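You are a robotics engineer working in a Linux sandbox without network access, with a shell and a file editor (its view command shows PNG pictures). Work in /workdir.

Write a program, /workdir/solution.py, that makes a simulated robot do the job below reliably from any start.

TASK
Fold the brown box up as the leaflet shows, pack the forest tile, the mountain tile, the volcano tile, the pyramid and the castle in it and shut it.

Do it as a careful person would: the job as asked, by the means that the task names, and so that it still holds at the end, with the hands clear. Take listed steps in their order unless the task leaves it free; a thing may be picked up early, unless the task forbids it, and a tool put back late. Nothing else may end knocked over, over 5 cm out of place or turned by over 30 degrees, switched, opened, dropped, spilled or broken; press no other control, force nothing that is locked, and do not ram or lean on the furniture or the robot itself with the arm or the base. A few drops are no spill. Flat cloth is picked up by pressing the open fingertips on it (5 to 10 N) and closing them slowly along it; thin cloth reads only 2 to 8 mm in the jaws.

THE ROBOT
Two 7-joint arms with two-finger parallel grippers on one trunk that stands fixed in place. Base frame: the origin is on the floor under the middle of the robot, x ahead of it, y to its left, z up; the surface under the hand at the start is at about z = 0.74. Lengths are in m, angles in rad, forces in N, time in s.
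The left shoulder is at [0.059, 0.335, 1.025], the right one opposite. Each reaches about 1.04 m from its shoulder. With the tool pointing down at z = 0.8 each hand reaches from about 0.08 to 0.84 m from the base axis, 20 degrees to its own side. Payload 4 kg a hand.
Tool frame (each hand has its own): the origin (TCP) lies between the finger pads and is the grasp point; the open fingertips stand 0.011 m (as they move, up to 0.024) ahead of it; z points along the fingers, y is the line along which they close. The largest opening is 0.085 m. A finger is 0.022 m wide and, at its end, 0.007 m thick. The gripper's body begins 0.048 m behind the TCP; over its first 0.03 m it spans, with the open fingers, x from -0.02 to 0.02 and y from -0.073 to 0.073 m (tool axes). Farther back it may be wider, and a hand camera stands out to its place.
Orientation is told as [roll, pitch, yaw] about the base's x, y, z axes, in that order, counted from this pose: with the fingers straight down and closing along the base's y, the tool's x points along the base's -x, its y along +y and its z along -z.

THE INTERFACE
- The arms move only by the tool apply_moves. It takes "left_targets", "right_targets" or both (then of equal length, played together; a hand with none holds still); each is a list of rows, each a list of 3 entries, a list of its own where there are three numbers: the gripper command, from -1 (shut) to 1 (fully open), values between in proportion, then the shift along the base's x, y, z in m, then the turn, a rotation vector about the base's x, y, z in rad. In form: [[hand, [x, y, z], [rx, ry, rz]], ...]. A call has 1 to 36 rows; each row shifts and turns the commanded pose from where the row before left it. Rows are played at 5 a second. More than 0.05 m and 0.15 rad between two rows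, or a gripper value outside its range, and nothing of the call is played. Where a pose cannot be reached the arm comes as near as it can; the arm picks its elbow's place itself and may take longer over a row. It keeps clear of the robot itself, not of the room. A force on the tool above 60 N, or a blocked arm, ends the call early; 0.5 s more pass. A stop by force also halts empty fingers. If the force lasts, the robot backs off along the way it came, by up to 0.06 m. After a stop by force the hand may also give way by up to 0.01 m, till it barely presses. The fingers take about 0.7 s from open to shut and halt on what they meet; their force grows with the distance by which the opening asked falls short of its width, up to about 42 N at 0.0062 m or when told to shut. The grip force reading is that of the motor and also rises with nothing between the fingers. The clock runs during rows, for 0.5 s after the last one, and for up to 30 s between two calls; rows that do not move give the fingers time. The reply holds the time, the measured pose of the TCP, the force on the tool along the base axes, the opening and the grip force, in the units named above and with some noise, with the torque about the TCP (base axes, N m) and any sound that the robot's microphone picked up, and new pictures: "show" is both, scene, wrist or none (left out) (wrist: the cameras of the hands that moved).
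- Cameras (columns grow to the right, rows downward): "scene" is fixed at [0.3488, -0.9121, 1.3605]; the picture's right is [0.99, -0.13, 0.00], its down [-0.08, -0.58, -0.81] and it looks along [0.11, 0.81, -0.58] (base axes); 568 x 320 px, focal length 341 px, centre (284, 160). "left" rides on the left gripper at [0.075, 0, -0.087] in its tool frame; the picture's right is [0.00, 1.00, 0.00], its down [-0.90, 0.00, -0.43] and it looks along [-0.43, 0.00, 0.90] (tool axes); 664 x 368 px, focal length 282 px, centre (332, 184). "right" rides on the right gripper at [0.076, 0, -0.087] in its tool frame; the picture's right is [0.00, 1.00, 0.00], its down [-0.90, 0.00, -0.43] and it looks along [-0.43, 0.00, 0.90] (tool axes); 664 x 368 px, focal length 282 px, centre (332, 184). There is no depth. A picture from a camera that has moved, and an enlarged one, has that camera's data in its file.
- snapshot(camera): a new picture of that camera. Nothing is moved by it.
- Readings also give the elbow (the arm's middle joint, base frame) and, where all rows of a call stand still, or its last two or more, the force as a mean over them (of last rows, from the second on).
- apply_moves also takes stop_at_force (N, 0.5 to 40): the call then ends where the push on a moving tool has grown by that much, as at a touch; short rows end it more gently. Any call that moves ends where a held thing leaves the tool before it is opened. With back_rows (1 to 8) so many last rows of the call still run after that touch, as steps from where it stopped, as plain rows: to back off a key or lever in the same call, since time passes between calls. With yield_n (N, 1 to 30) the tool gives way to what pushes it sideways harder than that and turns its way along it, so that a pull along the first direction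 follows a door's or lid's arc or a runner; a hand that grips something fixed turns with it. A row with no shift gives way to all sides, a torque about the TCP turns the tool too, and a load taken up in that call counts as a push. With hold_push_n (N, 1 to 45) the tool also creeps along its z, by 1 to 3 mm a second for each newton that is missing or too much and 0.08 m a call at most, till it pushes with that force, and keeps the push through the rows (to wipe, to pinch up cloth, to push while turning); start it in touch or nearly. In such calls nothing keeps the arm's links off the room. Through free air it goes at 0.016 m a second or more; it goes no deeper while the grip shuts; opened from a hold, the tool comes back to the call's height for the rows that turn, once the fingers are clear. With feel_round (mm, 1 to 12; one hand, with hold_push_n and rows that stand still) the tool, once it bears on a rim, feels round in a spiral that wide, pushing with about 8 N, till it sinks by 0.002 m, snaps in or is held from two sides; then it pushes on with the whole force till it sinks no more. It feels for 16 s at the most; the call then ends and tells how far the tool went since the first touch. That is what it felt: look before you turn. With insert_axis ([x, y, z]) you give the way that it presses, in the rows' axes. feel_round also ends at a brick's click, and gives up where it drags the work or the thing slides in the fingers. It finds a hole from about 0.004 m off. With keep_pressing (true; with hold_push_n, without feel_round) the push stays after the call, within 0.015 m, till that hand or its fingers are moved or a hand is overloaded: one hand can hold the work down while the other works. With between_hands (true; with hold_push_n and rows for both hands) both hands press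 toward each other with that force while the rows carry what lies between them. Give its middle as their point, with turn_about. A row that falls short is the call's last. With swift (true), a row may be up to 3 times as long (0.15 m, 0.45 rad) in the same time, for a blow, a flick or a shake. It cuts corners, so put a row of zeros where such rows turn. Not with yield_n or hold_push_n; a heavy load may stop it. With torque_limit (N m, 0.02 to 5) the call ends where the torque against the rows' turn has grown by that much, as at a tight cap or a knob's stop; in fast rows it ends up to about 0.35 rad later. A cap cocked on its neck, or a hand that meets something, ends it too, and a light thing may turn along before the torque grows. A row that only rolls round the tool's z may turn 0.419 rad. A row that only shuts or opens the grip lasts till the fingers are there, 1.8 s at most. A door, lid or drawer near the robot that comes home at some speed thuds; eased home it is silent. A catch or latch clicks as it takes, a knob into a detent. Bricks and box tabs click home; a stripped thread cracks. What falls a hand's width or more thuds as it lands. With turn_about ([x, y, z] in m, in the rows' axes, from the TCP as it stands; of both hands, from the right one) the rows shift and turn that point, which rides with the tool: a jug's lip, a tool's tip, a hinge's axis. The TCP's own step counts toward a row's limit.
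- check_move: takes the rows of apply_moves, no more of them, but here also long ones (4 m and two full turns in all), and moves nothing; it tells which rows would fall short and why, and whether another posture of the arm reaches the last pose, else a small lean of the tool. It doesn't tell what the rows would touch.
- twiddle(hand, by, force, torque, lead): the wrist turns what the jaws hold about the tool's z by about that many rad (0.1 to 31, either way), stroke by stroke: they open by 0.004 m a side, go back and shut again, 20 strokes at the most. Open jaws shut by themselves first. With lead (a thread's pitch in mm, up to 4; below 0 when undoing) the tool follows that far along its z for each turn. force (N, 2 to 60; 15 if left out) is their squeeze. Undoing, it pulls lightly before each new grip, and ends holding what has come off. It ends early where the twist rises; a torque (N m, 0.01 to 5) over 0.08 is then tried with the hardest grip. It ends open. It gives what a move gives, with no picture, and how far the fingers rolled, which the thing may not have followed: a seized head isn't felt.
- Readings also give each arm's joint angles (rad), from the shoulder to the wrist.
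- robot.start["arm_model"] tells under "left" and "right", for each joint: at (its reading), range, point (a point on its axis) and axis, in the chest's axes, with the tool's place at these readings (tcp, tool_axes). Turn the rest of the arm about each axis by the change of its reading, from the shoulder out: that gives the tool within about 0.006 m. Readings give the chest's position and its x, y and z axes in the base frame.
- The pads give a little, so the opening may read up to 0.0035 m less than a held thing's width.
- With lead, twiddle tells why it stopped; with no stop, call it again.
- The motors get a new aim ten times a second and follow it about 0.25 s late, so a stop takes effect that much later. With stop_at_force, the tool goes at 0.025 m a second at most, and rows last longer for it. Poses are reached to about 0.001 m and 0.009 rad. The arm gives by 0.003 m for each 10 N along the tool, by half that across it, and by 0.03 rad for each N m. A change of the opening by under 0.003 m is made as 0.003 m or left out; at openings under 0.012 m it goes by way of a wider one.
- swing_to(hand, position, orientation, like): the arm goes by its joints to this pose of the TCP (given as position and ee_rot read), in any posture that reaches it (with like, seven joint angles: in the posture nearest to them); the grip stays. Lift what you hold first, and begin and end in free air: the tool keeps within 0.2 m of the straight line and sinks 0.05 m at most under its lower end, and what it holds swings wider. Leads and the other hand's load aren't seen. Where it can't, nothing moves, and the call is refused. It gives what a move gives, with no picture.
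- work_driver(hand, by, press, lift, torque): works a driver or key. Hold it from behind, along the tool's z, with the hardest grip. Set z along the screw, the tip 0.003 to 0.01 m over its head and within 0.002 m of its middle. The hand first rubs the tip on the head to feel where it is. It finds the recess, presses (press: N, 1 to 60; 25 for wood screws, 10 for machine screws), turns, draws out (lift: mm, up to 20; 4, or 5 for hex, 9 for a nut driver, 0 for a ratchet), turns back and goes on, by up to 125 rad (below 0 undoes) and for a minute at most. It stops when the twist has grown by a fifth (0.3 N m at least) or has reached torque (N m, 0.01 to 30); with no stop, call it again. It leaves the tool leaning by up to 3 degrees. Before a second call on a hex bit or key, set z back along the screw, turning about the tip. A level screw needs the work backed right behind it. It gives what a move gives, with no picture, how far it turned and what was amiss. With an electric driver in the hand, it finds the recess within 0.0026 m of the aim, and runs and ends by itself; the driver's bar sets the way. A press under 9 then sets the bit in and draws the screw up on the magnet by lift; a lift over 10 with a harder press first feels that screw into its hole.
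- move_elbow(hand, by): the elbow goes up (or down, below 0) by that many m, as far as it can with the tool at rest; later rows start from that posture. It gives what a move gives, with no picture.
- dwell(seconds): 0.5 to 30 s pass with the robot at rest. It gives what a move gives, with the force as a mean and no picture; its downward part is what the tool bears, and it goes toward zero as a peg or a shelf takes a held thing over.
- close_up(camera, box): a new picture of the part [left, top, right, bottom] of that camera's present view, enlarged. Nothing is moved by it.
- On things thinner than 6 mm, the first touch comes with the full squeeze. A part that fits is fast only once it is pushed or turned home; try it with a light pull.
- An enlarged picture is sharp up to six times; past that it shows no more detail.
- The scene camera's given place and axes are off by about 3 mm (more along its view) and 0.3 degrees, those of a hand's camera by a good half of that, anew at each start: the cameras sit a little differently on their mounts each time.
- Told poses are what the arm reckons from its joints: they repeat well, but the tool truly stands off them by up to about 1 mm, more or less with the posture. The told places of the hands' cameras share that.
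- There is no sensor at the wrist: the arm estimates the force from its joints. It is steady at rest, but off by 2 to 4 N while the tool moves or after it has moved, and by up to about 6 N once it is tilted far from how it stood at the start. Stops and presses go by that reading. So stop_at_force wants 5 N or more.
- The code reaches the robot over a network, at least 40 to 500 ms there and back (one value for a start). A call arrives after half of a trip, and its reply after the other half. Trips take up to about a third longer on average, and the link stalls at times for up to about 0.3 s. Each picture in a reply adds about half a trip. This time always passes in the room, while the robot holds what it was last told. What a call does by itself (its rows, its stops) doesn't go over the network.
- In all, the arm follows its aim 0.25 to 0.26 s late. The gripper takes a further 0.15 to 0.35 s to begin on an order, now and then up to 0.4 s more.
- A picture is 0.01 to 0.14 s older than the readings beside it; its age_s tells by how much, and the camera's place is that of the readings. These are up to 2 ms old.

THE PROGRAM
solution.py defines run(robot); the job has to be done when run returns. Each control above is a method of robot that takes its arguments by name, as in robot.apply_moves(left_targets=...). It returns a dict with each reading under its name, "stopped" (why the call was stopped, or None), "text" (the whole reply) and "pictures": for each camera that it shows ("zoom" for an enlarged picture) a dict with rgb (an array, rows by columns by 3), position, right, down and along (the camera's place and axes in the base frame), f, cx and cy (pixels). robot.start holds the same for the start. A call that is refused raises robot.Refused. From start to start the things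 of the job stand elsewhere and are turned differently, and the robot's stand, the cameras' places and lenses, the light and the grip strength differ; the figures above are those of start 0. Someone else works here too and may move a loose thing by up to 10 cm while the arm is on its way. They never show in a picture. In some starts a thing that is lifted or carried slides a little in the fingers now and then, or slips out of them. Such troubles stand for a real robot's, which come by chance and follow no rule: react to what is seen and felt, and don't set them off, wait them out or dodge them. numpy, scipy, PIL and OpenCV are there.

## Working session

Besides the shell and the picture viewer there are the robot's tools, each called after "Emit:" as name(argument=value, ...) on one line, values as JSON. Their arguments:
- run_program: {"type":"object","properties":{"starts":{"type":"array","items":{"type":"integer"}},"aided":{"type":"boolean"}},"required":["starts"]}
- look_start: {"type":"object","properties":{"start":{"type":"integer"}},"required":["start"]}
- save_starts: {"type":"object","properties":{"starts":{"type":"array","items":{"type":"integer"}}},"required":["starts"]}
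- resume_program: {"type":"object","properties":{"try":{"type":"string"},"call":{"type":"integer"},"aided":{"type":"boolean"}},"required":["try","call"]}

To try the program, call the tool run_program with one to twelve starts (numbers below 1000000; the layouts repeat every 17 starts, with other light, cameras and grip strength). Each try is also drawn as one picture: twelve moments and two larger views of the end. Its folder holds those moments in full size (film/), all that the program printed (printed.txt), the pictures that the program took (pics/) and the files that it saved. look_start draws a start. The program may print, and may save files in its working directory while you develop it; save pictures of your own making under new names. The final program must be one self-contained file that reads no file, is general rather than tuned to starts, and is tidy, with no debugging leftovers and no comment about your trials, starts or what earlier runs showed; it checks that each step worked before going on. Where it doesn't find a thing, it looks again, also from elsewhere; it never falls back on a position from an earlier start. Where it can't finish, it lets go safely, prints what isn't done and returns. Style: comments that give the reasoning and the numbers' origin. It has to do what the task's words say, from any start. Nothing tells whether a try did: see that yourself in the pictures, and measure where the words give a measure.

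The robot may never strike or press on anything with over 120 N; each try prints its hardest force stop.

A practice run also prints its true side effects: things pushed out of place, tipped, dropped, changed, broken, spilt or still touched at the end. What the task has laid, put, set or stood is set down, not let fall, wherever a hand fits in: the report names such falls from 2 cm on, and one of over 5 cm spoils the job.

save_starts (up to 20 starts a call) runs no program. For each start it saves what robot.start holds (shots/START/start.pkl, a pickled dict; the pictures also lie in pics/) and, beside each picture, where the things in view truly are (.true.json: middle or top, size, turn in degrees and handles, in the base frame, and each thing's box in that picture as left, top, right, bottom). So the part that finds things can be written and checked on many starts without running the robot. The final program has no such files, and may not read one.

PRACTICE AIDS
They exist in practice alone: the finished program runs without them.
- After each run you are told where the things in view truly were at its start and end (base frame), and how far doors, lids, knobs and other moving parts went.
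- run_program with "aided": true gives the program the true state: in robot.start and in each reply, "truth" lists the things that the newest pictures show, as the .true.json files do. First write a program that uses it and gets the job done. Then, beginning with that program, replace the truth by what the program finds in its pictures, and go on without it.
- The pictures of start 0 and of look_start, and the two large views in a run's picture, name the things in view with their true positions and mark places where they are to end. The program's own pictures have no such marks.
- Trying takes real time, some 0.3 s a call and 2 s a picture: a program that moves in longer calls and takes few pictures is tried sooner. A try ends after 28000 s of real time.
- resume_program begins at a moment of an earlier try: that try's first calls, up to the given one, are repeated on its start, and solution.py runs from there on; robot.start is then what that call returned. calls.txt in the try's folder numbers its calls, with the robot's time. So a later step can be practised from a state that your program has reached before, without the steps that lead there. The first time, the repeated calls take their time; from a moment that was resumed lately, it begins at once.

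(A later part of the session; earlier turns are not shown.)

```bash
cd /workdir && cat src/b_see.py src/c_room.py
```

```text
# ---------------------------------------------------------------------------------------------
# The box as a model, and fitting it to the hand cameras' pictures

CARD = 3.0
SIDE = {1: "far", -1: "near"}
END = {1: "front", -1: "back"}


def panel_table():
    """name: (parent, a point of the hinge, the way out from it, convex outlines when flat).

    Measured on enlarged pictures of the flat blank.
    """
    def strip(u0, v0, u1, v1):
        return [(u0, v0), (u1, v1), (-u1, v1), (-u0, v0)]

    def mirrored(k, *outline):
        return [(k * u, v) for u, v in outline]

    tabs = [mirrored(k, (37, 185), (70.5, 185), (70.5, 188.3), (37, 188.3)) for k in SIDE]
    panels = {
        "floor": (None, None, None, [strip(96.5, -81.5, 96.5, 82)]),
        "front wall": ("floor", (0, 82), (0, 1), [strip(98.2, 82, 98.2, 131.5)]),
        "wall top": ("front wall", (0, 131.5), (0, 1), [strip(94.3, 131.5, 94.3, 138)]),
        "inner wall": ("wall top", (0, 138), (0, 1), [strip(94, 138, 91, 185.3)] + tabs),
        "back wall": ("floor", (0, -81.5), (0, -1), [strip(96.5, -81.5, 96.5, -130)]),
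        "lid": ("back wall", (0, -130), (0, -1), [strip(92.5, -130, 92.5, -283)]),
        "flap": ("lid", (0, -283), (0, -1), [strip(85, -283, 74, -324.5)])}
    for k, side in SIDE.items():
        panels[f"{side} side"] = ("floor", (k * 96.5, 0), (k, 0), [mirrored(
            k, (96.5, -79), (145.5, -79), (145.5, 79), (96.5, 79))])
        panels[f"{side} front ear"] = (f"{side} side", (0, 78.5), (0, 1), [mirrored(
            k, (99.8, 78.5), (143.5, 78.5), (143.5, 118), (133.6, 138.4), (99.8, 138.4))])
        panels[f"{side} back ear"] = (f"{side} side", (0, -78.5), (0, -1), [mirrored(
            k, (99.2, -78.5), (143, -78.5), (143, -115), (132.8, -134.5), (99.2, -134.5))])
        panels[f"{side} wing"] = ("lid", (k * 92, 0), (k, 0), [mirrored(
            k, (92.5, -137.2), (99.2, -138.4), (106.4, -143.2), (114.7, -151.6), (122, -163),
            (131.8, -181.3), (131.8, -261.7), (92.5, -275.8))])
    return panels


PANELS = panel_table()
HINGES = list(PANELS)[1:]


class Box(Frame):
    """The box's place on the table and the angle of each hinge (0 is flat, 90 folded in)."""

    def __init__(self, x, y, yaw, angles=None):
        super().__init__(x, y, yaw)
        self.angles = {**dict.fromkeys(HINGES, 0.0), **(angles or {})}

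    def placed(self, x, y, yaw):
        return Box(x, y, yaw, self.angles)

    def folded(self, angles):
        return Box(self.x, self.y, self.yaw, {**self.angles, **angles})

    def apart(self, other):
        """How far the ends of the box lie from those of another placing of it."""
        ends = [[0, 100, 0], [0, -250, 0]]
        return np.linalg.norm(self.world(ends) - other.world(ends), axis=1).max()

    def slabs(self):
        """The corners of every convex piece of card, in the base frame."""
        placing, slabs = {}, []
        for name, (parent, hinge, out, outlines) in PANELS.items():
            R, t = self.R, self.world([0, 0, 0])
            if parent:
                R0, t0 = placing[parent]
                at = np.array([*hinge, CARD / 2])
                R = R0 @ turn([out[1] * self.angles[name], -out[0] * self.angles[name], 0])
                t = t0 + R0 @ at - R @ at
            placing[name] = R, t
            slabs += [np.array([(*p, z) for z in (0, CARD) for p in outline]) @ R.T + t
                      for outline in outlines]
        return slabs


def sample(image, pixels, outside=0.0):
    """Bilinear values of an image at an array of (column, row)."""
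    at = np.asarray(pixels, np.float32).reshape(-1, pixels.shape[-2], 2)
    values = cv2.remap(image, at, None, cv2.INTER_LINEAR, borderValue=outside)
    return values.reshape(pixels.shape[:-1] + image.shape[2:])


def filled(shape, point_sets):
    """Mask of the convex hulls of some sets of pixels."""
    mask = np.zeros(shape, np.uint8)
    for points in point_sets:
        corners = np.round(np.clip(points, -2e4, 2e4) * 8).astype(np.int32)
        cv2.fillConvexPoly(mask, cv2.convexHull(corners), 1, shift=3)
    return mask


def hand_balls(q, whole=False):
    """(x, y, z, radius) of balls that cover the fingers of a hand at q, or the whole hand."""
    end, half = finger_length(q.opening), q.opening / 2
    balls = [(x, k * y, z, r) for k in SIDE for y, z, r, xs in (
        (half + 3, end - 4, 8, (-6, 6)), (half + 3, end - 14, 9, (-6, 6)),
        (half + 5, end - 26, 12, (-5, 5)), (half + 13, end - 42, 19, (0,)),
        (half * 0.7 + 22, end - 62, 25, (0,))) for x in xs]
    if whole:
        balls += [(0, 0, z, 52) for z in range(-85, -330, -40)]
        balls += [(x, y, -100, 36) for x in (45, 76) for y in (-40, 0, 40)]
    balls = np.array(balls, float)
    return np.c_[q.p + balls[:, :3] @ q.R.T, balls[:, 3]]


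def arm_balls(rig, hand, whole):
    """The same for a hand where it is now; the whole of it takes in the forearm."""
    q = rig.pose(hand)
    forearm = np.linspace(q.wrist, np.array(rig.reply[hand + "_elbow"]) * 1000, 8 * whole)
    return np.vstack([hand_balls(q, whole), np.c_[forearm, np.full(len(forearm), 60)]])


class View:
    """One picture of a hand camera.

    `brown` is log(red / blue): shadows leave it alone, and whatever the colour cast the table
    reads -0.1 to 0.15 and the card 0.47 more. `mount` is how far the camera truly sits off its
    told place, as a shift and a turn in its own axes.
    """

    def __init__(self, picture, hand, mount, balls):
        self.hand, self.mount = hand, mount
        self.rgb = picture["rgb"].astype(np.float32) + 4
        self.shape = self.rgb.shape[:2]
        self.place = np.array(picture["position"]) * 1000
        self.axes = np.array([picture[key] for key in ("right", "down", "along")])
        self.f, self.centre = picture["f"], np.array([picture["cx"], picture["cy"]]) - 0.5
        self.brown = np.log(self.rgb[..., 0] / self.rgb[..., 2])
        self.clear = self._not_behind(balls)
        light = cv2.blur(self.rgb[..., 1], (3, 3))
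        # 1 on card, -1 on the table, 0 where the robot or darkness hides which it is.
        self.card = (np.clip((cv2.blur(self.brown, (3, 3)) - 0.27) / 0.15, -1, 1)
                     * self.clear * np.clip((light - 25) / 20, 0, 1))

    def _not_behind(self, balls):
        rows, columns = np.mgrid[1.5:self.shape[0]:4, 1.5:self.shape[1]:4]
        rays = self.rays(np.dstack([columns, rows]))
        centres = balls[:, :3] - self.place
        along = np.maximum(rays @ centres.T, 0)
        clear = np.all(np.sum(centres ** 2, 1) - along ** 2 > balls[:, 3] ** 2, -1)
        return cv2.resize(clear.astype(np.float32), self.shape[::-1])

    def rays(self, pixels):
        d = np.concatenate([(pixels - self.centre) / self.f, np.ones_like(pixels[..., :1])], -1)
        return d / np.linalg.norm(d, axis=-1, keepdims=True) @ turn(self.mount[3:]).T @ self.axes

    def depth(self, points):
        return (points - self.place) @ self.axes[2]

    def project(self, points, mount=None):
        mount = self.mount if mount is None else mount
        c = ((points - self.place) @ self.axes.T - mount[:3]) @ turn(mount[3:])
        return c[..., :2] / np.maximum(c[..., 2:], 1) * self.f + self.centre

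    def covered(self, slabs):
        return filled(self.shape, [self.project(s) for s in slabs if self.depth(s).min() > 15])

    def outline(self, slabs):
        """Points where the card should stand out against the table, 5 pixels apart.

        Each is given as two corners, its share of the way between them, and its outward normal.
        """
        found, first = [], 0
        for slab in slabs:
            pixels = self.project(slab)
            if self.depth(slab).min() > 15:
                hull = cv2.convexHull(pixels.astype(np.float32), returnPoints=False)[:, 0]
                for a, b in zip(hull, np.roll(hull, -1)):
                    d = pixels[b] - pixels[a]
                    length = np.linalg.norm(d)
                    for t in np.arange(3, min(length, 3000) - 2.5, 5) / max(length, 1):
                        found.append((first + a, first + b, t, d[1] / length, -d[0] / length))
            first += len(slab)
        found = np.array(found).reshape(-1, 5)
        ends, share, normals = found[:, :2].astype(int), found[:, 2:3], found[:, 3:]
        if len(found):
            at = between(self.project(np.vstack(slabs)), ends, share)
            across = at[:, None] + normals[:, None] * np.array([-4, 1.5, 3, 5])[:, None]
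            covered = self.covered(slabs).astype(np.float32)
            keep = ((sample(self.clear, across).min(1) > 0.9)
                    & (sample(covered, across[:, 2:]).max(1) < 0.1))
            ends, share, normals = ends[keep], share[keep], normals[keep]
        return ends, share, normals

    def edges(self, at, normals, reach):
        """How far along each normal card turns into table; nan where it doesn't within reach."""
        steps = np.arange(-reach - 4, reach + 5)
        line = at[:, None] + normals[:, None] * steps[:, None]
        along = normals[:, None, ::-1] * [1, -1]
        brown = np.mean([sample(self.brown, line + along * k) for k in (-1.5, 0, 1.5)], 0)
        card = sample(self.card, line)

        def beside(values, offsets):
            return np.mean([values[:, 4 + k:len(steps) - 4 + k] for k in offsets], 0)

        inner, outer = beside(brown, (-3, -2)), beside(brown, (2, 3))
        real = (beside(card, (-3, -2)) > 0.3) & (beside(card, (2, 3, 4)) < -0.5)
        sharp = beside(brown, (-3, -2, -1)) - beside(brown, (1, 2, 3))
        best = np.argmax(np.where(real, sharp * (1 - 0.3 * abs(steps[4:-4]) / reach), -1), 1)
        pick = np.arange(len(at)), best
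        share = (beside(brown, (-1, 0, 1)) - outer)[pick] / np.maximum((inner - outer)[pick], 0.1)
        return np.where(real[pick], steps[4:-4][best] + 3 * (np.clip(share, 0, 1) - 0.5), np.nan)


def between(pixels, ends, share):
    return pixels[ends[:, 0]] * (1 - share) + pixels[ends[:, 1]] * share


def fit_box(views, box, loose, mounts=None):
    """Move the model until its outline lies on the card's edges in all views.

    `loose` tells by how many degrees a hinge may be off; the others are trusted to 1.5. Given
    `mounts`, those are fitted too. Returns the box and the share of its outline that was found,
    which is 0 where the views leave its place open.
    """
    prior = np.r_[box.x, box.y, box.yaw, [box.angles[h] for h in HINGES], np.zeros(12)]
    # The mounts' spread is the stated one; 0.001 keeps them where they are.
    spread = np.r_[30, 30, 10, [loose.get(h, 1.5) for h in HINGES],
                   np.tile([2, 2, 3, 0.2, 0.2, 0.2], 2) if mounts else np.full(12, 0.001)]
    first = {hand: 3 + len(HINGES) + 6 * k for k, hand in enumerate(HANDS)}

    def model(values):
        return Box(*values[:3], dict(zip(HINGES, values[3:])))

    def pixels(values):
        corners = np.vstack(model(values).slabs())
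        return [view.project(corners, view.mount + values[first[view.hand]:][:6]) for view in views]

    values = prior.copy()
    count = len(values) if mounts else first["left"]
    for reach in (16, 12, 8, 5, 3, 3):
        now = pixels(values)
        nudged = [pixels(values + 0.05 * unit) for unit in np.eye(len(values))[:count]]
        slabs, slopes, misses = model(values).slabs(), [], []
        for i, view in enumerate(views):
            ends, share, normals = view.outline(slabs)
            if len(ends):
                at = between(now[i], ends, share)
                misses.append(view.edges(at, normals, reach))
                slopes.append(np.transpose([np.sum((between(p[i], ends, share) - at) * normals, 1)
                                            for p in nudged]) / 0.05)
        if not misses:
            return box, 0.0
        miss, slope = np.concatenate(misses), np.vstack(slopes)
        seen = ~np.isnan(miss)
        miss, slope, change = miss[seen], slope[seen], np.zeros(count)
        for _ in range(6):
            # Neighbouring points err alike, so each counts as good to 1.5 pixels only.
            weight = 1 / (1 + ((miss - slope @ change) / (reach / 4)) ** 2) ** 2 / 1.5 ** 2
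            normal = slope.T * weight @ slope + np.diag(spread[:count] ** -2.0)
            pull = slope.T * weight @ miss + ((prior - values) / spread ** 2)[:count]
            change = np.linalg.solve(normal, pull)
        values[:count] += change
    doubt = np.sqrt(np.diag(np.linalg.inv(normal)))
    found = np.sum(abs(miss - slope @ change) < 1.5) / len(seen) * (doubt[:2].max() < 2)
    if mounts and found > 0.6:
        for hand in HANDS:
            mounts[hand] += values[first[hand]:][:6]
    return model(values), found


def scan_hinges(views, box, choices):
    """The choice of hinge angles whose picture covers most card and least table."""
    def score(angles):
        slabs = box.folded(angles).slabs()
        return sum(np.sum(view.covered(slabs) * view.card) for view in views)
    return box.folded(max(choices, key=score))


def search_box(views, box, span, turns):
    """The best place for the box within `span` of where it is thought to be, to about 4 mm."""
    cell, half = 4, 100
    steps = np.arange(-half - span // cell, half + span // cell + 1) * cell
    ground = np.dstack([*np.meshgrid(box.x + steps, box.y + steps), np.full((len(steps),) * 2, TABLE)])
    maps = [sample(view.card, view.project(ground)) for view in views]
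    best = (-np.inf, box)
    for yaw in box.yaw + np.asarray(turns):
        slabs, score = box.placed(box.x, box.y, yaw).slabs(), 0
        for view, ground_map in zip(views, maps):
            # What the card hides of the table from this camera, against a rim of bare table.
            eye = view.place - UP * TABLE
            hidden = [eye[:2] + (s[:, :2] - eye[:2]) * eye[2] / np.maximum(view.place[2] - s[:, 2:], 20)
                      for s in slabs]
            mask = filled((2 * half + 1,) * 2, [(h - [box.x, box.y]) / cell + half for h in hidden])
            pattern = 3.0 * mask - 2.0 * cv2.dilate(mask, np.ones((9, 9)))
            score = score + cv2.matchTemplate(ground_map, pattern.astype(np.float32), cv2.TM_CCORR)
        row, column = np.unravel_index(np.argmax(score), score.shape)
        if score[row, column] > best[0]:
            best = score[row, column], box.placed(*ground[row + half, column + half, :2], wrap(yaw))
    return best[1]
# ---------------------------------------------------------------------------------------------
# Finding the blank, and a place on the table where there is room to fold it

GOOD_FIT = 0.6      # share of the outline; the rest may lie against the board or the floor


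class Room:
    """A map of the bare table: how far each place lies from the nearest thing or edge."""
    CELL = 5
    CORNER = np.array([100, -900])

    def __init__(self, views, box):
        x, y = np.meshgrid(np.arange(100, 1100, self.CELL), np.arange(-900, 600, self.CELL))
        ground = np.dstack([x, y, np.full(x.shape, TABLE)])
        bare = np.any([sample(self._bare(view, box), view.project(ground)) > 0.5 for view in views], 0)
        # Grey floor can pass for table here and there, so the near edge is taken as a line.
        rows = np.flatnonzero(bare.any(1) & (y[:, 0] < 0))
        slope, edge = siegelslopes(x[rows, bare[rows].argmax(1)], y[rows, 0])
        top = (x >= edge + slope * y).astype(np.uint8)
        blank = filled(x.shape, [self._cells(slab) for slab in box.slabs()])
        free = cv2.morphologyEx(bare.astype(np.uint8) | blank, cv2.MORPH_CLOSE, np.ones((5, 5)))
        self.to_things = self._distance(free | (1 - top))
        self.to_anything = self._distance(free & top)

    @staticmethod
    def _bare(view, box):
        """The smooth grey patches next to the card; shadows are too soft to break them up."""
        light = np.log(cv2.GaussianBlur(view.rgb[..., 1], (0, 0), 1.5))
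        smooth = (np.hypot(*np.gradient(light)) < 0.025) & (view.card < -0.5)
        count, labels = cv2.connectedComponents(cv2.erode(smooth.astype(np.uint8), np.ones((3, 3))))
        rim = (cv2.dilate(view.covered(box.slabs()), np.ones((25, 25))) > 0) & (labels > 0)
        shares = np.bincount(labels[rim], minlength=count)
        if not shares.any():
            return np.zeros(view.shape, np.float32)
        # The leaflet is brighter and warmer than the table, the robot's stand darker.
        table = labels == np.argmax(np.bincount(labels.ravel()) * (shares > 0))
        keep = [k for k in np.flatnonzero(shares > 60)
                if abs(np.median(light[rim & (labels == k)]) - np.median(light[rim & table])) < 0.25
                and abs(view.brown[labels == k].mean() - view.brown[table].mean()) < 0.04]
        return cv2.dilate(np.isin(labels, keep).astype(np.float32), np.ones((5, 5)))

    def _cells(self, points):
        return (points[..., :2] - self.CORNER) / self.CELL

    def _distance(self, free):
        inside, outside = (cv2.distanceTransform(m, cv2.DIST_L2, 5) for m in (free, 1 - free))
        return (inside - outside) * self.CELL

    def best_place(self, box, area, poses):
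        """The place where an area around the box is free and the hands reach all their poses.

        `area` is an outline in the box frame; poses(box) lists (hand, pose) at the ends of reach.
        """
        rim = np.vstack([np.linspace(a, b, 12) for a, b in zip(area, area[1:] + area[:1])])
        rim = np.vstack([rim, rim[::3] * 0.7, rim[::3] * 0.35])
        x, y = np.meshgrid(np.arange(350, 700, 5.0), np.arange(-400, 50, 5.0))
        shifts = np.c_[x.ravel(), y.ravel(), np.zeros(x.size)]
        best = (-np.inf,)
        for yaw in range(-15, 16, 3):
            here = box.placed(0, 0, yaw)
            points = shifts[:, None] + here.world(np.c_[rim, np.zeros(len(rim))])
            room = sample(self.to_anything, self._cells(points), -100).min(1)
            reach = np.min([reach_margin(hand, shifts + q.wrist) for hand, q in poses(here)], 0)
            # The scarcer of the two counts most; where both are ample, stay square and near.
            score = (np.minimum(np.minimum(room + 10, reach), 25)
                     + 0.2 * (np.minimum(room, 25) + np.minimum(reach, 45)) - 0.15 * abs(yaw)
                     - 0.005 * np.hypot(x - box.x, y - box.y).ravel())
            k = np.argmax(score)
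            if score[k] > best[0]:
                best = score[k], box.placed(*shifts[k, :2], yaw), room[k], reach[k]
        if best[2] < -20 or best[3] < -5:
            raise Trouble("there is no room for the box within reach")
        return best[1]

    def path(self, box, goal):
        """Small steps from one place to another that brush the things around as little as can be."""
        start = np.array([box.x, box.y, box.yaw])
        change = np.array([goal.x - box.x, goal.y - box.y, wrap(goal.yaw - box.yaw)])
        corners = box.local(np.vstack(box.slabs()))

        def steps(shift, turned, back):
            via = start + change * [shift, shift, turned] + [0, -back, 0]
            return [box.placed(*place) for a, b in ((start, via), (via, start + change))
                    for place in np.linspace(a, b, 2 + int(np.max(abs(b - a) / [10, 10, 2])))[1:]]

        def brush(path):
            points = np.array([step.world(corners) for step in path])
            return max(5 - sample(self.to_things, self._cells(points), 100).min(1)[2:].min(initial=5), 0)

        paths = [steps(*way) for way in itertools.product((0.5, 1, 0), (0.5, 0, 1), (0, 30))]
        return min(paths, key=lambda path: brush(path) + 0.03 * len(path))


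class Job:
    """The rig, what is known of the box and the room, and the ways to look at and hold the box."""

    def __init__(self, robot):
        self.rig = Rig(robot)
        self.mounts = {hand: np.zeros(6) for hand in HANDS}
        self.box = self.room = None
        self.tiles, self.packed = {}, {}

    def view(self, hand):
        balls = np.vstack([arm_balls(self.rig, h, whole=h != hand) for h in HANDS])
        picture = self.rig.robot.snapshot(camera=hand)["pictures"][hand]
        return View(picture, hand, self.mounts[hand], balls)

    def stand(self, poses):
        """Bring the hands to these poses, crossing no lower than they are to end."""
        rig = self.rig
        ways = {hand: rig.over(hand, q, q.tip[2] - TABLE) for hand, q in poses.items()
                if not q.same(rig.aim[hand])}
        if ways:
            rig.travel(ways, rest=1)

    def views_from(self, poses):
        self.stand(poses)
        return [self.view(hand) for hand in poses]

    def look(self, poses, loose=None, choices=({},)):
        """Find the box anew from these poses, or from higher up. Returns how far it had moved.

        `choices` are guesses at hinges that may stand anywhere; `loose` is as in fit_box.
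        """
        for rise in (0, 70, 140):
            views = self.views_from({hand: q.moved(rise * UP) for hand, q in poses.items()})
            here = scan_hinges(views, self.box, choices)
            # Someone may have moved it by 10 cm, too far for the fit alone.
            there = scan_hinges(views, search_box(views, here, 140, range(-40, 41, 5)), choices)
            (near, found), (far, found_far) = (fit_box(views, b, loose or {}) for b in (here, there))
            box, found = (far, found_far) if found_far > found + 0.05 else (near, found)
            if found > GOOD_FIT:
                moved, self.box = box.apart(self.box), box
                return moved
        raise Trouble("the box is not to be seen")

    def lift(self, hand, height=110):
        """Straight up, slowly at first: the arm is still bent if it has been pressing."""
        q = self.rig.aim[hand]
        if q.tip[2] - TABLE < height:
            clear = min(max(self.rig.pose(hand).tip[2] - TABLE + 12, 15), height)
            self.rig.move({hand: q.at_height(clear)}, step=10, rest=0)
            self.rig.travel({hand: q.at_height(height)})

    def hold(self, hand, spot, force, watch):
        """Bear on the card at spot(box), while the other hand sees from watch(box) that it is there."""
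        rig = self.rig
        for _ in range(4):
            self.stand(watch(self.box))
            rig.travel({hand: rig.over(hand, spot(self.box).at_height(75), 100)})
            if self.look(watch(self.box)) > 10:
                continue
            if not rig.move({hand: spot(self.box).moved(10 * UP)}, step=20, rest=0, stop_at_force=12):
                rig.press({hand: spot(self.box)}, force)
                if self.look(watch(self.box)) < 7:
                    return
            self.lift(hand)
        raise Trouble("the box could not be held")


def floor_spot(box):
    """The left hand on the front of the floor, leaning out of the right hand's way."""
    return box.pose([0, 58, CARD], 90, (0, 35), 0, (0, 11))


def over_blank(box):
    return {"left": floor_spot(box).at_height(130), "right": box.pose([0, -205, 130], -270, (0, -10))}


def from_front(box):
    return {"left": box.pose([0, 110, 150], 270)}


def find_blank(job):
    """Find the blank, map the table and measure how the hand cameras sit on their mounts.

    A camera that sits off its place sees the blank shifted one way from one side and the other way
    from the other, so each hand looks from both sides, and from high and low.
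    """
    table = Frame(0, 0, 0)
    for shift in ([0, 0, 0], [40, -80, 20], [-40, 60, 20]):
        def high(left, left_yaw, right, right_yaw):
            return {"left": table.pose(np.add(left, shift), left_yaw, opening=85),
                    "right": table.pose(np.add(right, shift), right_yaw, opening=85)}

        views = job.views_from(high([450, 110, 320], 0, [480, -240, 320], -90))
        views += job.views_from(high([470, 100, 320], 90, [590, -380, 320], -180))
        views += job.views_from(high([470, 60, 320], 270, [490, -380, 320], -270))
        box = search_box(views, Box(500, -150, 0), 340, range(-180, 180, 6))
        box, found = fit_box(views, box, {})
        if found < GOOD_FIT - 0.2:
            continue
        views += job.views_from(from_front(box))
        views += job.views_from(over_blank(box))
        # Each arm stands a millimetre or so off its reckoning, so each is fitted by itself.
        fits = [fit_box([v for v in views if v.hand == hand], box, dict.fromkeys(HINGES, 0.3), job.mounts)
                for hand in HANDS]
        if min(found for _, found in fits) > GOOD_FIT:
            box = fits[1][0]
            job.box, job.room = box, Room(views, box)
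            return
    raise Trouble("the blank was not found")


def tail_spot(box, lean=0):
    return box.pose([0, -305, CARD], -270, (lean, 0), 0, (7 * np.sign(lean), 0))


def drag(job, area, poses, head_spot):
    """Drag the card to where `area` is free and `poses` are in reach, a fingertip on each end."""
    rig, goal = job.rig, job.room.best_place(job.box, area, poses)
    for _ in range(6):
        if job.box.apart(goal) < 9:
            return
        if job.look(over_blank(job.box)) > 10:
            continue
        # Near its shoulder the right hand has to lean away from it.
        lean = np.interp(job.box.world([0, -305, 0])[0], [300, 420], [15, 0])
        path = [{"left": head_spot(box), "right": tail_spot(box, lean)}
                for box in [job.box] + job.room.path(job.box, goal)]
        rig.travel({hand: q.at_height(70) for hand, q in path[0].items()})
        rig.press(path[0], 9)
        # The pads grip the card (0.6) better than the card the table (0.4), but bend the arms
        # back by 4 mm in doing so.
        ways = {}
        for hand in HANDS:
            way = [step[hand].moved(rig.aim[hand].p - path[0][hand].p) for step in path[1:]]
            ahead = way[-1].p - rig.aim[hand].p
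            ways[hand] = way + [way[-1].moved(4 * ahead / max(np.linalg.norm(ahead), 4))]
        rig.move(ways)
        job.box = job.box.placed(goal.x, goal.y, goal.yaw)
        job.look(over_blank(job.box))
    if job.box.apart(goal) > 25:
        raise Trouble("the box could not be moved to a free place")
```

```bash
cd /workdir && cat src/d_fold.py src/e_tiles.py src/dbg.py
```

```text
# ---------------------------------------------------------------------------------------------
# Folding

class Flap:
    """A flat panel with a free edge, as the right or left hand's pad works on it.

    The hand leans 5 degrees outward, so that only the outer finger reaches the table.
    """

    def __init__(self, box, hand, hinge, out, length, yaw, opening):
        self.box, self.hand, self.length, self.yaw, self.opening = box, hand, length, yaw, opening
        self.hinge, self.way = np.array(hinge, float), np.array(out, float)
        self.out = box.R @ [*out, 0]

    def pad(self, r, z):
        """The pad's lower edge r outward of the hinge and z above the table."""
        return self.box.pose([*(self.hinge + self.way * r), z], self.yaw, 5 * self.way,
                             self.opening, self.way * self.opening / 2)

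    def behind(self, angle):
        """The pad's edge on the outer face of the panel at this angle, 10 mm from its end."""
        r, half = self.length - 10, CARD / 2
        return self.pad(r * cos(angle) + half * sin(angle), half + r * sin(angle) - half * cos(angle))

    def hook(self, rig, top=60, push=15, stiffness=5.5):
        """Pry the panel off the table: no finger gets under it.

        The pad pushes on the cut edge with `push`, along the card, and takes it round by friction
        against the crease's `stiffness` (1.6 N m per m of crease). The edge is found by touch,
        with the fingertip bearing on the table with 5 N.
        """
        hand, out, length = self.hand, self.out, self.length
        rig.travel({hand: rig.over(hand, self.pad(length + 10, 12), 90)}, rest=1)
        give, free = rig.give(hand), rig.force(hand)
        want = out * (push + 1) + UP * 5
        rig.move({hand: [rig.loaded(self.pad(length + r, 0), out * force + UP * 5, give)
                         for r, force in ((10, 0), (2, 3), (0, push + 1))]}, step=4)
        for _ in range(4):
            excess = rig.force(hand) - free - want
            excess = out * (excess @ out) + UP * excess[2]
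            if np.abs(excess).max() < 3:
                break
            rig.move({hand: rig.aim[hand].moved(0.85 * give @ excess)}, step=4)
        self.hinge += self.way * np.clip((rig.pose(hand).p - self.pad(length, 0).p) @ out + 1, -3, 3)
        slack = rig.aim[hand].p - rig.loaded(self.pad(length, 0), want, give).p
        arc = []
        for a in np.linspace(0, top, 11):
            force = (push * (out * cos(a) + UP * sin(a))
                     + stiffness * np.interp(a, [0, 20, 60], [0, 1, 0.7]) * (out * sin(a) - UP * cos(a)))
            q = rig.loaded(self.pad(length * cos(a), length * sin(a)), force, give)
            arc.append(q.moved(slack * np.interp(a, [0, 40], [1, 0])))
        rig.move({hand: arc}, step=6)
        rig.travel({hand: [self.pad((length + 4) * cos(top), (length + 4) * sin(top)),
                           self.pad(length + 12, length * sin(top))]}, step=15)

    def sweep(self, rig, angle, seconds):
        """Get behind the pried-up panel, bend it to `angle` and hold it there: creases creep."""
        hand, length = self.hand, self.length
        rig.travel({hand: rig.over(hand, self.pad(length + 8, 4), 0)}, step=20)
        way = [self.pad(length * cos(a), max(3, length * sin(a) - 12)) for a in range(20, 61, 10)]
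        rig.move({hand: way + [self.behind(a) for a in np.linspace(70, angle, 9)]}, step=8)
        rig.bend(hand, self.behind(angle))
        if seconds:
            rig.dwell(seconds)
        rig.travel({hand: [self.behind(a) for a in np.linspace(angle, 70, 5)]
                    + [self.pad(length - 5, length - 10), self.pad(length - 5, 90)]}, step=20)


def crease(job, name, flap, watch, rest, angle, seconds, **prying):
    """Bend a panel until it stands by itself at rest = (least, wanted) degrees.

    flap(box) tells how it is worked; `angle` and `seconds` are those of the first try.
    """
    for _ in range(5):
        work = flap(job.box)
        if job.box.angles[name] < 15:
            work.hook(job.rig, **prying)
        work.sweep(job.rig, angle, seconds)
        job.look(watch(job.box), {name: 15}, [{name: a} for a in range(0, 111, 5)])
        now = job.box.angles[name]
        if now >= rest[0]:
            return
        if now > 15:
            # It keeps about half of what is added to the bend.
            angle = min(angle + 2 * (rest[1] - now), angle + 8, 176)
    raise Trouble(f"the {name} does not stay up")


def side_flap(box, k):
    return Flap(box, "right", (k * 96.5, -22), (k, 0), 49, -270, 85)


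def from_behind(box):
    return {"right": box.pose([0, -110, 150], -270)}


def fold_sides(job):
    """Both sides must stand at 85 or more, or the inner wall will land on their ears."""
    job.hold("left", floor_spot, 35, from_behind)
    for k, side in SIDE.items():
        crease(job, f"{side} side", lambda box: side_flap(box, k), from_behind, (85.5, 88), 151, 20)
        for end in END.values():
            job.box.angles[f"{side} {end} ear"] = -9   # levered outward by the deep bend
        job.look(from_behind(job.box), {f"{side} {end} ear": 8 for end in END.values()})


def ear_grip(box, hand, k, j, angle, opening=0, z=25):
    """A hand astride the ear of side k and end j, 40 mm from its hinge."""
    yaw = 180 - 90 * k if hand == "left" else 90 * k - 180
    if (hand, k, j) == ("right", 1, 1):
        yaw = -270
    return box.pose([k * (96.5 - 40 * sin(angle)), j * (78.5 + 40 * cos(angle)), z],
                    yaw + k * j * angle, opening=opening)


def fold_ear(job, hand, k, j, watch):
    """Pinch an ear and turn it in; a push would lean its side wall outward again."""
    rig, name = job.rig, f"{SIDE[k]} {END[j]} ear"
    for _ in range(3):
        def grip(*args):
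            return ear_grip(job.box, hand, k, j, *args)

        rig.travel({hand: rig.over(hand, grip(-8, 44, 65), 90)})
        if not rig.move({hand: grip(-8, 44)}, step=20, rest=0, stop_at_force=10):
            rig.move({hand: grip(0)}, rest=3)
            if 0.8 < rig.width(hand) < 6:
                rig.move({hand: [grip(a) for a in np.linspace(0, 148, 21)]})
                rig.dwell(4)
                rig.move({hand: [grip(a) for a in np.linspace(148, 86, 10)]}, rest=0)
                rig.move({hand: grip(86, 30)}, rest=3)
                job.lift(hand, 90)
                job.box.angles[name] = 86
                return
            rig.move({hand: grip(0, 44)}, rest=3)
        job.lift(hand)
        job.look(watch(job.box), {name: 10})
    raise Trouble(f"the {name} could not be gripped")


def aside_spot(box):
    return box.pose([-42, 20, CARD], 90, (-12, 30), 0, (-7, 11))


def back_spot(box):
    return box.pose([0, -55, CARD], -180, (0, -25), 0, (0, -7))


def fold_ears(job):
    """The right hand does three ears; for the last it holds, and the left does it."""
    for k in SIDE:
        fold_ear(job, "right", k, -1, from_behind)
    job.rig.travel(from_behind(job.box))
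    job.lift("left")
    job.hold("left", aside_spot, 30, from_behind)
    fold_ear(job, "right", 1, 1, from_behind)
    job.rig.travel({"right": job.rig.over("right", from_behind(job.box)["right"], 100)})
    job.lift("left")
    job.look(from_front(job.box))
    job.hold("right", back_spot, 35, from_front)
    fold_ear(job, "left", -1, 1, from_front)


def wall_grip(box, opening=0):
    """The left hand astride the front wall and the inner wall, low down."""
    return box.pose([0, 78.8, 14], 180, opening=opening)


def wall_top_spot(box):
    return box.pose([-80, 75, 55], -270, (-12, -25))


def roll_front(job):
    """Raise the front wall and roll the inner wall over it, in one stroke of a finger."""
    def finger(v, z, lean, opening, behind=7):
        return job.box.pose([0, v, z], 180, (0, lean), opening, (0, -opening / 2 - behind))

    # The back of the finger gets under the curled-up edge and takes it over the top. The hand
    # is shut while it is low, where the second finger would meet the tile board.
    rig = job.rig
    rig.travel({"left": rig.over("left", finger(198, 45, 0, 0), 45)}, rest=2)
    rig.travel({"left": finger(196, 4, 0, 0)}, step=20)
    rig.move({"left": [finger(*q) for q in (
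        (183, 4, 0, 0), (171, 32, 4, 0), (160, 46, 6, 0), (148, 57, 8, 14), (135, 69, 10, 24),
        (120, 78, 12, 34), (100, 85, 14, 42), (82, 86, 15, 50), (68, 84, 15, 50), (55, 79, 15, 50),
        (43, 70, 15, 50), (34, 58, 15, 50))]}, step=6)
    # Then its pad swings the inner wall down about its hinge (v 75.5, z 51), while the other
    # finger backs the front wall.
    way = []
    for c in range(0, 81, 10):
        v, z = 75.5 - 38 * cos(c) - 1.5 * sin(c), 51 - 38 * sin(c) + 1.5 * cos(c)
        lean = np.interp(c, [15, 60], [15, 0])
        way.append(finger(v, z, lean, (84 - v) / cos(lean), 0))
    rig.move({"left": way}, step=3)
    rig.move({"left": wall_grip(job.box)}, rest=4)


def click_tabs(job):
    """Press on the wall's top while the pinch comes and goes, until the tabs click into the slots.

    A tight pinch brings the tabs over the slots but keeps the inner wall from sliding down.
    """
    rig, box = job.rig, job.box
    job.lift("right", 90)
    rig.travel({"right": [box.pose([-70, 10, 90], -270, (-8, -25)), wall_top_spot(box).at_height(80)]})
    rig.move({"left": wall_grip(box, 13)}, rest=4)
    rig.press({"right": wall_top_spot(box)}, 27)
    for opening in (0, 13) * 4:
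        if rig.clicks >= 2:
            break
        rig.move({"left": wall_grip(box, opening)}, rest=4)
    job.lift("right", 80)
    rig.travel({"right": [box.pose([-70, 10, 100], -270, (-8, -25)), from_behind(box)["right"]]})


def fold_front(job):
    rig, names = job.rig, ("front wall", "wall top", "inner wall")
    # Latched; let go unlatched; pried up only; flat.
    states = [dict(zip(names, angles)) for angles in ((89, 85, 95), (50, 25, 65), (0, 0, 20), (0, 0, 0))]
    for _ in range(4):
        rig.clicks = 0
        if job.box.angles["inner wall"] < 10:
            # Prying about the wall's top curls the far end up; the whole plate would slip off.
            Flap(job.box, "left", (0, 135), (0, 1), 50.3, 180, 55).hook(rig, 62, push=17, stiffness=6)
        roll_front(job)
        if 2 * CARD < rig.width("left") < 5 * CARD:
            click_tabs(job)
        rig.move({"left": wall_grip(job.box, 85)}, rest=4)
        for hand in HANDS:
            job.lift(hand)
        job.look(from_front(job.box), dict.fromkeys(names, 6), states)
        if job.box.angles["front wall"] > 80:
            job.box = job.box.folded(states[0])
            return
        job.hold("right", back_spot, 35, from_front)
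    raise Trouble("the front wall does not latch")


def folding_poses(box):
    """The poses of the first half of the job that are nearest to and farthest from the shoulders."""
    return [("left", floor_spot(box)), ("left", wall_grip(box)), ("right", wall_top_spot(box)),
            ("left", ear_grip(box, "left", -1, 1, 148)), ("right", ear_grip(box, "right", 1, 1, 0)),
            ("right", ear_grip(box, "right", -1, -1, 0)), ("right", back_spot(box)),
            ("right", side_flap(box, -1).pad(60, 0)), ("right", side_flap(box, 1).pad(60, 0)),
            ("right", tail_spot(box))]


def make_room(job):
    """Bring the blank to where the hands get all round it."""
    area = [(-158, -280), (-100, -345), (100, -345), (165, -280), (175, 140), (100, 212),
            (-100, 212), (-158, 140)]
    drag(job, area, folding_poses, lambda box: box.pose([0, 160, CARD], 90, (0, 12), 0, (0, 11)))
# ---------------------------------------------------------------------------------------------
# The tiles: hexagons, 47 mm across the flats, on a base 11 mm thick

# log(red / green) and log(blue / green) of each tile's rim
TILES = {"forest tile": (-0.55, -0.5), "mountain tile": (0, 0), "volcano tile": (0.95, -0.05),
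         "pyramid": (0.15, -1.0), "castle": (-0.4, 0.45)}
WOOD_AND_CARD = (0.22, -0.33)
FLATS, BASE, BOARD = 47, 11, 6
OPEN = 64
CLEAR_HEXAGON = 0.08
# Two, one and two, from the back, with room for the opened fingers beside each.
SLOTS = [(37, -43), (-37, -43), (0, -3), (37, 38), (-37, 38)]


def hexagons(view, middle, span, height):
    """{name: (strength, Frame)} of the best hexagon of each tile's colour around a point.

    The picture is laid out on the plane of the tiles' tops, `height` above the table. A Frame's
    yaw is the normal of two flats.
    """
    cell = 1.5
    steps = np.arange(-span, span, cell)
    x, y = np.meshgrid(middle[0] + steps, middle[1] + steps)
    pixels = view.project(np.dstack([x, y, np.full(x.shape, TABLE + height)]))
    colour = cv2.GaussianBlur(np.log(sample(view.rgb, pixels) + 1), (0, 0), 0.8)
    clear = cv2.erode(sample(view.clear, pixels), np.ones((5, 5)))
    down, right = np.gradient(colour, axis=(0, 1))

    def shifted(image, offset):
        move = np.float32([[1, 0, -offset[0] / cell], [0, 1, -offset[1] / cell]])
        return cv2.warpAffine(image, move, image.shape[::-1])

    # A hexagon is as strong as its weaker sides, which rules out corners and straight edges.
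    sides = {}
    for a in range(0, 180, 5):
        normal, along = np.array([cos(a), sin(a)]), np.array([-sin(a), cos(a)])
        across, lengthwise = (np.linalg.norm(right * d[0] + down * d[1], axis=-1) for d in (normal, along))
        edge = (np.clip(across - lengthwise, 0, 0.2) * clear).astype(np.float32)
        edge = np.mean([shifted(edge, along * s) for s in range(-10, 11, 4)], 0)
        sides[a] = [np.log(shifted(edge, normal * k * FLATS / 2) + 0.003) for k in SIDE]
    strength = np.exp([np.mean(sides[a] + sides[a + 60] + sides[a + 120], 0) for a in range(0, 60, 5)])

    tint = colour[..., [0, 2]] - colour[..., 1:2]
    nearest = np.argmin([np.sum((tint - t) ** 2, -1) for t in (*TILES.values(), WOOD_AND_CARD)], 0)
    radius = np.hypot(*np.mgrid[-16:17, -16:17]) * cell
    ring = ((radius > 19) & (radius < 23)).astype(np.float32)
    shares = [cv2.filter2D((nearest == k) * clear, -1, ring / ring.sum()) for k in range(len(TILES))]
    found = {}
    for k, name in enumerate(TILES):
        # The volcano's cone and the castle's walls are grey too, so colour outvotes grey.
        others = np.max(shares[:k] + shares[k + 1:], 0)
        own = (shares[k] > 0.7) & (others < 0.15) if name == "mountain tile" else shares[k] > 0.3
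        yaw, row, column = np.unravel_index(np.argmax(strength * own), strength.shape)
        found[name] = (strength * own)[yaw, row, column], Frame(x[row, column], y[row, column], 5 * yaw)
    return found


def find_tile(job, name):
    """Look the table over from above, the board first. Notes every tile that is seen on the way."""
    table = Frame(0, 0, 0)
    for x, y, yaw in ((520, 230, 90), (500, 60, 90), (380, 300, 90), (620, 230, 90), (480, 200, 180)):
        pose = table.pose([x, y, 290], yaw, about_z(yaw)[:2, 0] * 20, 85)
        seen = hexagons(job.views_from({"left": pose})[0], (x, y - 50), 330, BOARD + BASE)
        job.tiles.update({n: tile for n, (strength, tile) in seen.items() if strength > CLEAR_HEXAGON})
        if seen[name][0] > CLEAR_HEXAGON:
            return
    raise Trouble(f"the {name} was not found")


def tile_grip(tile, surface, opening=0):
    """The left hand on two flats of a tile that lies on `surface`, 1.5 mm clear of that.

    It leans away from its camera, which gives the camera a view from above, keeps it off the
    raised lid and lengthens the reach.
    """
    return tile.pose([0, 0, surface + 4.3], 0, (14, 0), FLATS).opened(opening)


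def slot_frame(box, slot):
    return Frame(*box.world([*slot, 0])[:2], box.yaw + 90)


def finger_room(job, name, q):
    """How far the fingers at q stay from the other tiles and from the walls of the box."""
    balls = hand_balls(q)
    local = job.box.local(balls[:, :3])
    to_wall = abs(np.max(abs(local[:, :2] - [0, -1]) - [96.5, 79], 1)) - 2
    room = [np.hypot(to_wall, np.maximum(local[:, 2] - 53, 0))]
    for other, tile in job.tiles.items():
        if other != name:
            flats = np.array([[cos(a), sin(a), 0] for a in (0, 60, 120)])
            to_side = abs(tile.local(balls[:, :3]) @ flats.T).max(1) - FLATS / 2
            room.append(np.hypot(np.maximum(to_side, 0), np.maximum(local[:, 2] - BOARD - BASE, 0)))
    # The balls are 4.5 mm fatter than the fingers.
    return np.min(room - balls[:, 3]) + 4.5


def best_flats(job, name):
    """The tile, turned to the pair of flats that the hand gets at best; None if it gets at none."""
    tile, best = job.tiles[name], (0, None)
    for yaw in np.arange(20 + (tile.yaw - 110) % 60, 260, 60):
        turned = Frame(tile.x, tile.y, yaw)
        q = tile_grip(turned, CARD, OPEN)
        score = min(finger_room(job, name, q), 6) * np.clip(reach_margin("left", q.wrist) / 15, 0, 1)
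        best = max(best, (score * (1 - abs(yaw - 90) / 1000), turned), key=lambda pair: pair[0])
    return best[1]


def pick_tile(job, name):
    """Take a tile where it was last seen. Returns False if it wasn't there or wasn't caught."""
    rig = job.rig
    for _ in range(4):
        tile = best_flats(job, name)
        if tile is None:
            return False
        q = tile_grip(tile, BOARD, OPEN)
        hover = q.moved(-90 * q.R[:, 2])
        strength, seen = hexagons(job.views_from({"left": hover})[0], (tile.x, tile.y), 160, BOARD + BASE)[name]
        if strength < CLEAR_HEXAGON:
            return False
        job.tiles[name] = seen
        if np.hypot(seen.x - tile.x, seen.y - tile.y) < 20:
            break
    tile = Frame(seen.x, seen.y, tile.yaw + wrap(seen.yaw - 90 - tile.yaw, 60))
    # Down until the fingertips feel what the tile lies on; they get 3.5 mm longer as they shut.
    rig.travel({"left": tile_grip(tile, 60, OPEN)})
    rig.move({"left": tile_grip(tile, -14, OPEN)}, step=6, rest=0, stop_at_force=6)
    surface = rig.pose("left").p[2] - tile_grip(tile, -5).p[2]
    if surface < BOARD + 5:
        rig.travel({"left": tile_grip(tile, surface, OPEN)}, step=6)
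        rig.move({"left": tile_grip(tile, surface)}, rest=4)
        if abs(rig.width("left") - FLATS) < 4:
            return True
        rig.move({"left": tile_grip(tile, surface, OPEN)}, rest=3)
    job.lift("left")
    return False


def carry(job, way):
    """Take the tile along a way. Returns whether it is still in the hand."""
    stopped = job.rig.move({"left": way}, step=25, carrying=True)
    return not stopped and job.rig.width("left") > FLATS - 10


def place_tile(job, name, slot):
    """Bring the held tile over the front wall and set it down by touch. Returns whether it held."""
    rig, low, high = job.rig, 34, 62
    gate = slot_frame(job.box, (slot[0], 135))
    # Low over the other tiles, so that a tile that slips has not far to fall.
    inside = job.box.local(rig.aim["left"].tip)[1] < 125
    way = rig.over("left", tile_grip(gate, high if inside else low), 4.3 + (high if inside else low))
    if not carry(job, way):
        return False
    job.look(beside(job.box), {"back wall": 3, "lid": 3})
    place = slot_frame(job.box, slot)
    if not carry(job, rig.over("left", tile_grip(place, high), high + 4.3) + [tile_grip(place, 32)]):
        return False
    rig.move({"left": tile_grip(place, -10)}, step=5, rest=0, carrying=True, stop_at_force=5)
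    if rig.width("left") < FLATS - 10:
        return False
    down = rig.pose("left").p[2] - tile_grip(place, 0).p[2]
    rig.move({"left": tile_grip(place, down + 1, FLATS + 6)}, rest=4)
    job.tiles[name] = place
    return True


def pack_tiles(job):
    rig = job.rig
    for _ in range(20):
        todo = [name for name in TILES if name not in job.packed]
        if not todo:
            return
        name = todo[0]
        slot = [slot for slot in SLOTS if slot not in job.packed.values()][0]
        if name not in job.tiles:
            find_tile(job, name)
        if pick_tile(job, name) and place_tile(job, name, slot):
            job.packed[name] = slot
        else:
            del job.tiles[name]
        job.lift("left")
        rig.travel({"left": rig.over("left", tile_grip(slot_frame(job.box, (0, 150)), 110, OPEN), 110)})
    raise Trouble("not all tiles could be packed")
# ---- development only
import pickle, traceback, os
np.set_printoptions(precision=1, suppress=True, linewidth=200)
SHORT = {h: "".join(w[0] for w in h.split()) if " " in h else h for h in HINGES}
SHORT.update({"far wing": "fW", "near wing": "nW"})
def true_name(h):
    h = h.replace("far ", "left ").replace("near ", "right ").replace(" wing", " lid wing")
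    return "brown box " + ("lid flap" if h == "flap" else h)
LOG = open("log.txt", "w")
def log(*a):
    print(*a, file=LOG); LOG.flush()
def say(*a):
    print(*a); log(*a)
class Spy:
    def __init__(self, robot, n=0):
        self.r, self.n, self.start, self.Refused = robot, n, robot.start, robot.Refused
        self.T, self.now, self.t = {}, {}, 0
        self.take(robot.start)
    def take(self, r):
        self.t = r.get("t", self.t)
        for t in r.get("truth") or []:
            self.T[t["name"]] = t
            if "now" in t: self.now[t["name"]] = (t["now"], self.n)
    def __getattr__(self, name):
        def call(**kw):
            r = getattr(self.r, name)(**kw); self.n += 1; self.take(r)
            if name == "apply_moves":
                ex = [l for l in r["text"].split("\n") if l.strip() and not l.startswith(("t:", "left_", "right_", "chest", "truth", "left joints", "right joints", "stops so"))]
                if ex: log("   #%d" % self.n, " / ".join(ex)[:230])
            return r
        return call
_view, _look, _move = Job.view, Job.look, Rig.move
REC = []
def view(self, hand):
    v = _view(self, hand); v.n = self.rig.robot.n
    REC.append(dict(n=v.n, hand=hand, reply={k: x for k, x in self.rig.reply.items() if k not in ("pictures", "truth")}, mount=v.mount.copy(),
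                    box=self.box and (self.box.x, self.box.y, self.box.yaw, dict(self.box.angles)), T=dict(self.rig.robot.T),
                    picture=dict(rgb=(v.rgb - 4).astype("u1"), position=v.place / 1000, right=v.axes[0], down=v.axes[1], along=v.axes[2], f=v.f, cx=v.centre[0] + .5, cy=v.centre[1] + .5)))
    return v
def angles(job, n0=0):
    s = job.rig.robot; o = []
    for h in HINGES:
        t = s.now.get(true_name(h)); e = job.box.angles[h]
        if abs(e) > 2.5 or (t and abs(t[0]) > 2.5): o.append("%s %.0f/%s" % (SHORT[h], e, "%.0f" % t[0] if t and t[1] > n0 else "?"))
    return " ".join(o)
def look(self, *a, **k):
    s = self.rig.robot; n0 = s.n
    try: moved = _look(self, *a, **k)
    finally:
        b = s.T.get("brown box"); B = self.box
        e = np.array([B.x - b["centre"][0] * 1000, B.y - b["centre"][1] * 1000, wrap(B.yaw - b["yaw"] + 180)]) if b else ""
        log("  look #%d" % s.n, np.array([B.x, B.y, B.yaw]), "err", e, angles(self, n0))
    return moved
_fit = fit_box
FOUND = []
def fit_box(*a, **k):
    r = _fit(*a, **k); log("      fit %.2f" % r[1]) if r[1] < .8 else 0
    return r
_hex = hexagons
def hexagons(view, *a, **k):
    r = _hex(view, *a, **k); o = "  hex #%d %s " % (view.n, view.hand[0])
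    for n, (st, f, *_) in r.items():
        t = SPY[0].T.get(n)
        if st > .03: o += "| %s %.2f " % (n[:3], st) + ("%.0f,%.0f %.0f z%.0f " % (f.x - t["centre"][0] * 1000, f.y - t["centre"][1] * 1000, wrap(f.yaw - t["yaw"] - 30, 60), t["centre"][2] * 1000 - 740) if t else "%.0f,%.0f " % (f.x, f.y))
    log(o); return r
SPY = []
def tight(q, elbow=None):
    b = hand_balls(q); b[:, 3] -= 4
    e = [(0, 0, z, 38 if z > -150 else 46) for z in range(-85, -320, -25)] + [(x, y, -100, 18) for x in (50, 75) for y in (-28, 0, 28)]
    e = np.array(e, float); e[:, :3] = q.p + e[:, :3] @ q.R.T
    f = np.zeros((0, 4)) if elbow is None else np.c_[np.linspace(q.wrist, np.array(elbow) * 1000, 10), np.full(10, 47)]
    return np.vstack([b, e, f])
def gap(a, b): return (np.linalg.norm(a[:, None, :3] - b[:, :3], axis=-1) - a[:, None, 3] - b[:, 3]).min()
def move(self, ways, *a, **k):
    plan = {h: self._rows(h, ways[h], 15) if h in ways else [self.pose(h)] for h in HANDS}
    gaps = [gap(*[tight(plan[h][min(i, len(plan[h]) - 1)]) for h in HANDS]) for i in range(max(map(len, plan.values())))]
    r = _move(self, ways, *a, **k)
    g2 = gap(*[tight(self.pose(h), self.reply[h + "_elbow"]) for h in HANDS])
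    if min(min(gaps), g2) < 12: log("     #%d GAP %.0f (row %d/%d) end %.0f" % (self.robot.n, min(gaps), np.argmin(gaps), len(gaps), g2))
    for h in ways:
        f = self.force(h); e = self.pose(h).p - self.aim[h].p
        if np.abs(f).max() > 7 or np.abs(e).max() > 2.5: log("     #%d %s F%s e%s w%.1f" % (self.robot.n, h[0], f, e, self.width(h)))
    return r
Job.view, Job.look, Rig.move = view, look, move
def dump(job):
    b = job.box; r = job.room
    return dict(n=job.rig.robot.n, model=job.rig.model, mounts={h: m.copy() for h, m in job.mounts.items()}, box=b and (b.x, b.y, b.yaw, dict(b.angles)), room=r and r.__dict__,
                aim={h: (q.p, q.yaw, q.lean, q.opening) for h, q in job.rig.aim.items()}, packed=dict(job.packed), tiles={n: (t.x, t.y, t.yaw) for n, t in job.tiles.items()})
def run(robot):
    steps = [globals()[n] for n in DEV_STEPS]
    if DEV_STATE:
        st = pickle.loads(DEV_STATE); robot.start["arm_model"] = st["model"]
        job = Job(Spy(robot, st["n"])); job.mounts = st["mounts"]; job.box = Box(*st["box"]); job.packed = st["packed"]; job.tiles = {n: Frame(*t) for n, t in st.get("tiles", {}).items()}
        job.room = Room.__new__(Room); job.room.__dict__.update(st["room"]); job.rig.aim = {h: Pose(*a) for h, a in st["aim"].items()}
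    else:
        job = Job(Spy(robot))
    s = job.rig.robot; states = {}; SPY.append(s)
    try:
        for step in steps:
            states[step.__name__] = dump(job); log("== %s #%d t=%.0f" % (step.__name__, s.n, s.t))
            step(job)
        states["end"] = dump(job); log("== end #%d t=%.0f" % (s.n, s.t)); say("done", angles(job))
    except Exception as e:
        log(traceback.format_exc()); say("FAILED in", step.__name__, "#%d" % s.n, repr(e)[:200])
    pickle.dump(states, open("states.pkl", "wb")); pickle.dump(REC, open("views.pkl", "wb"))
```

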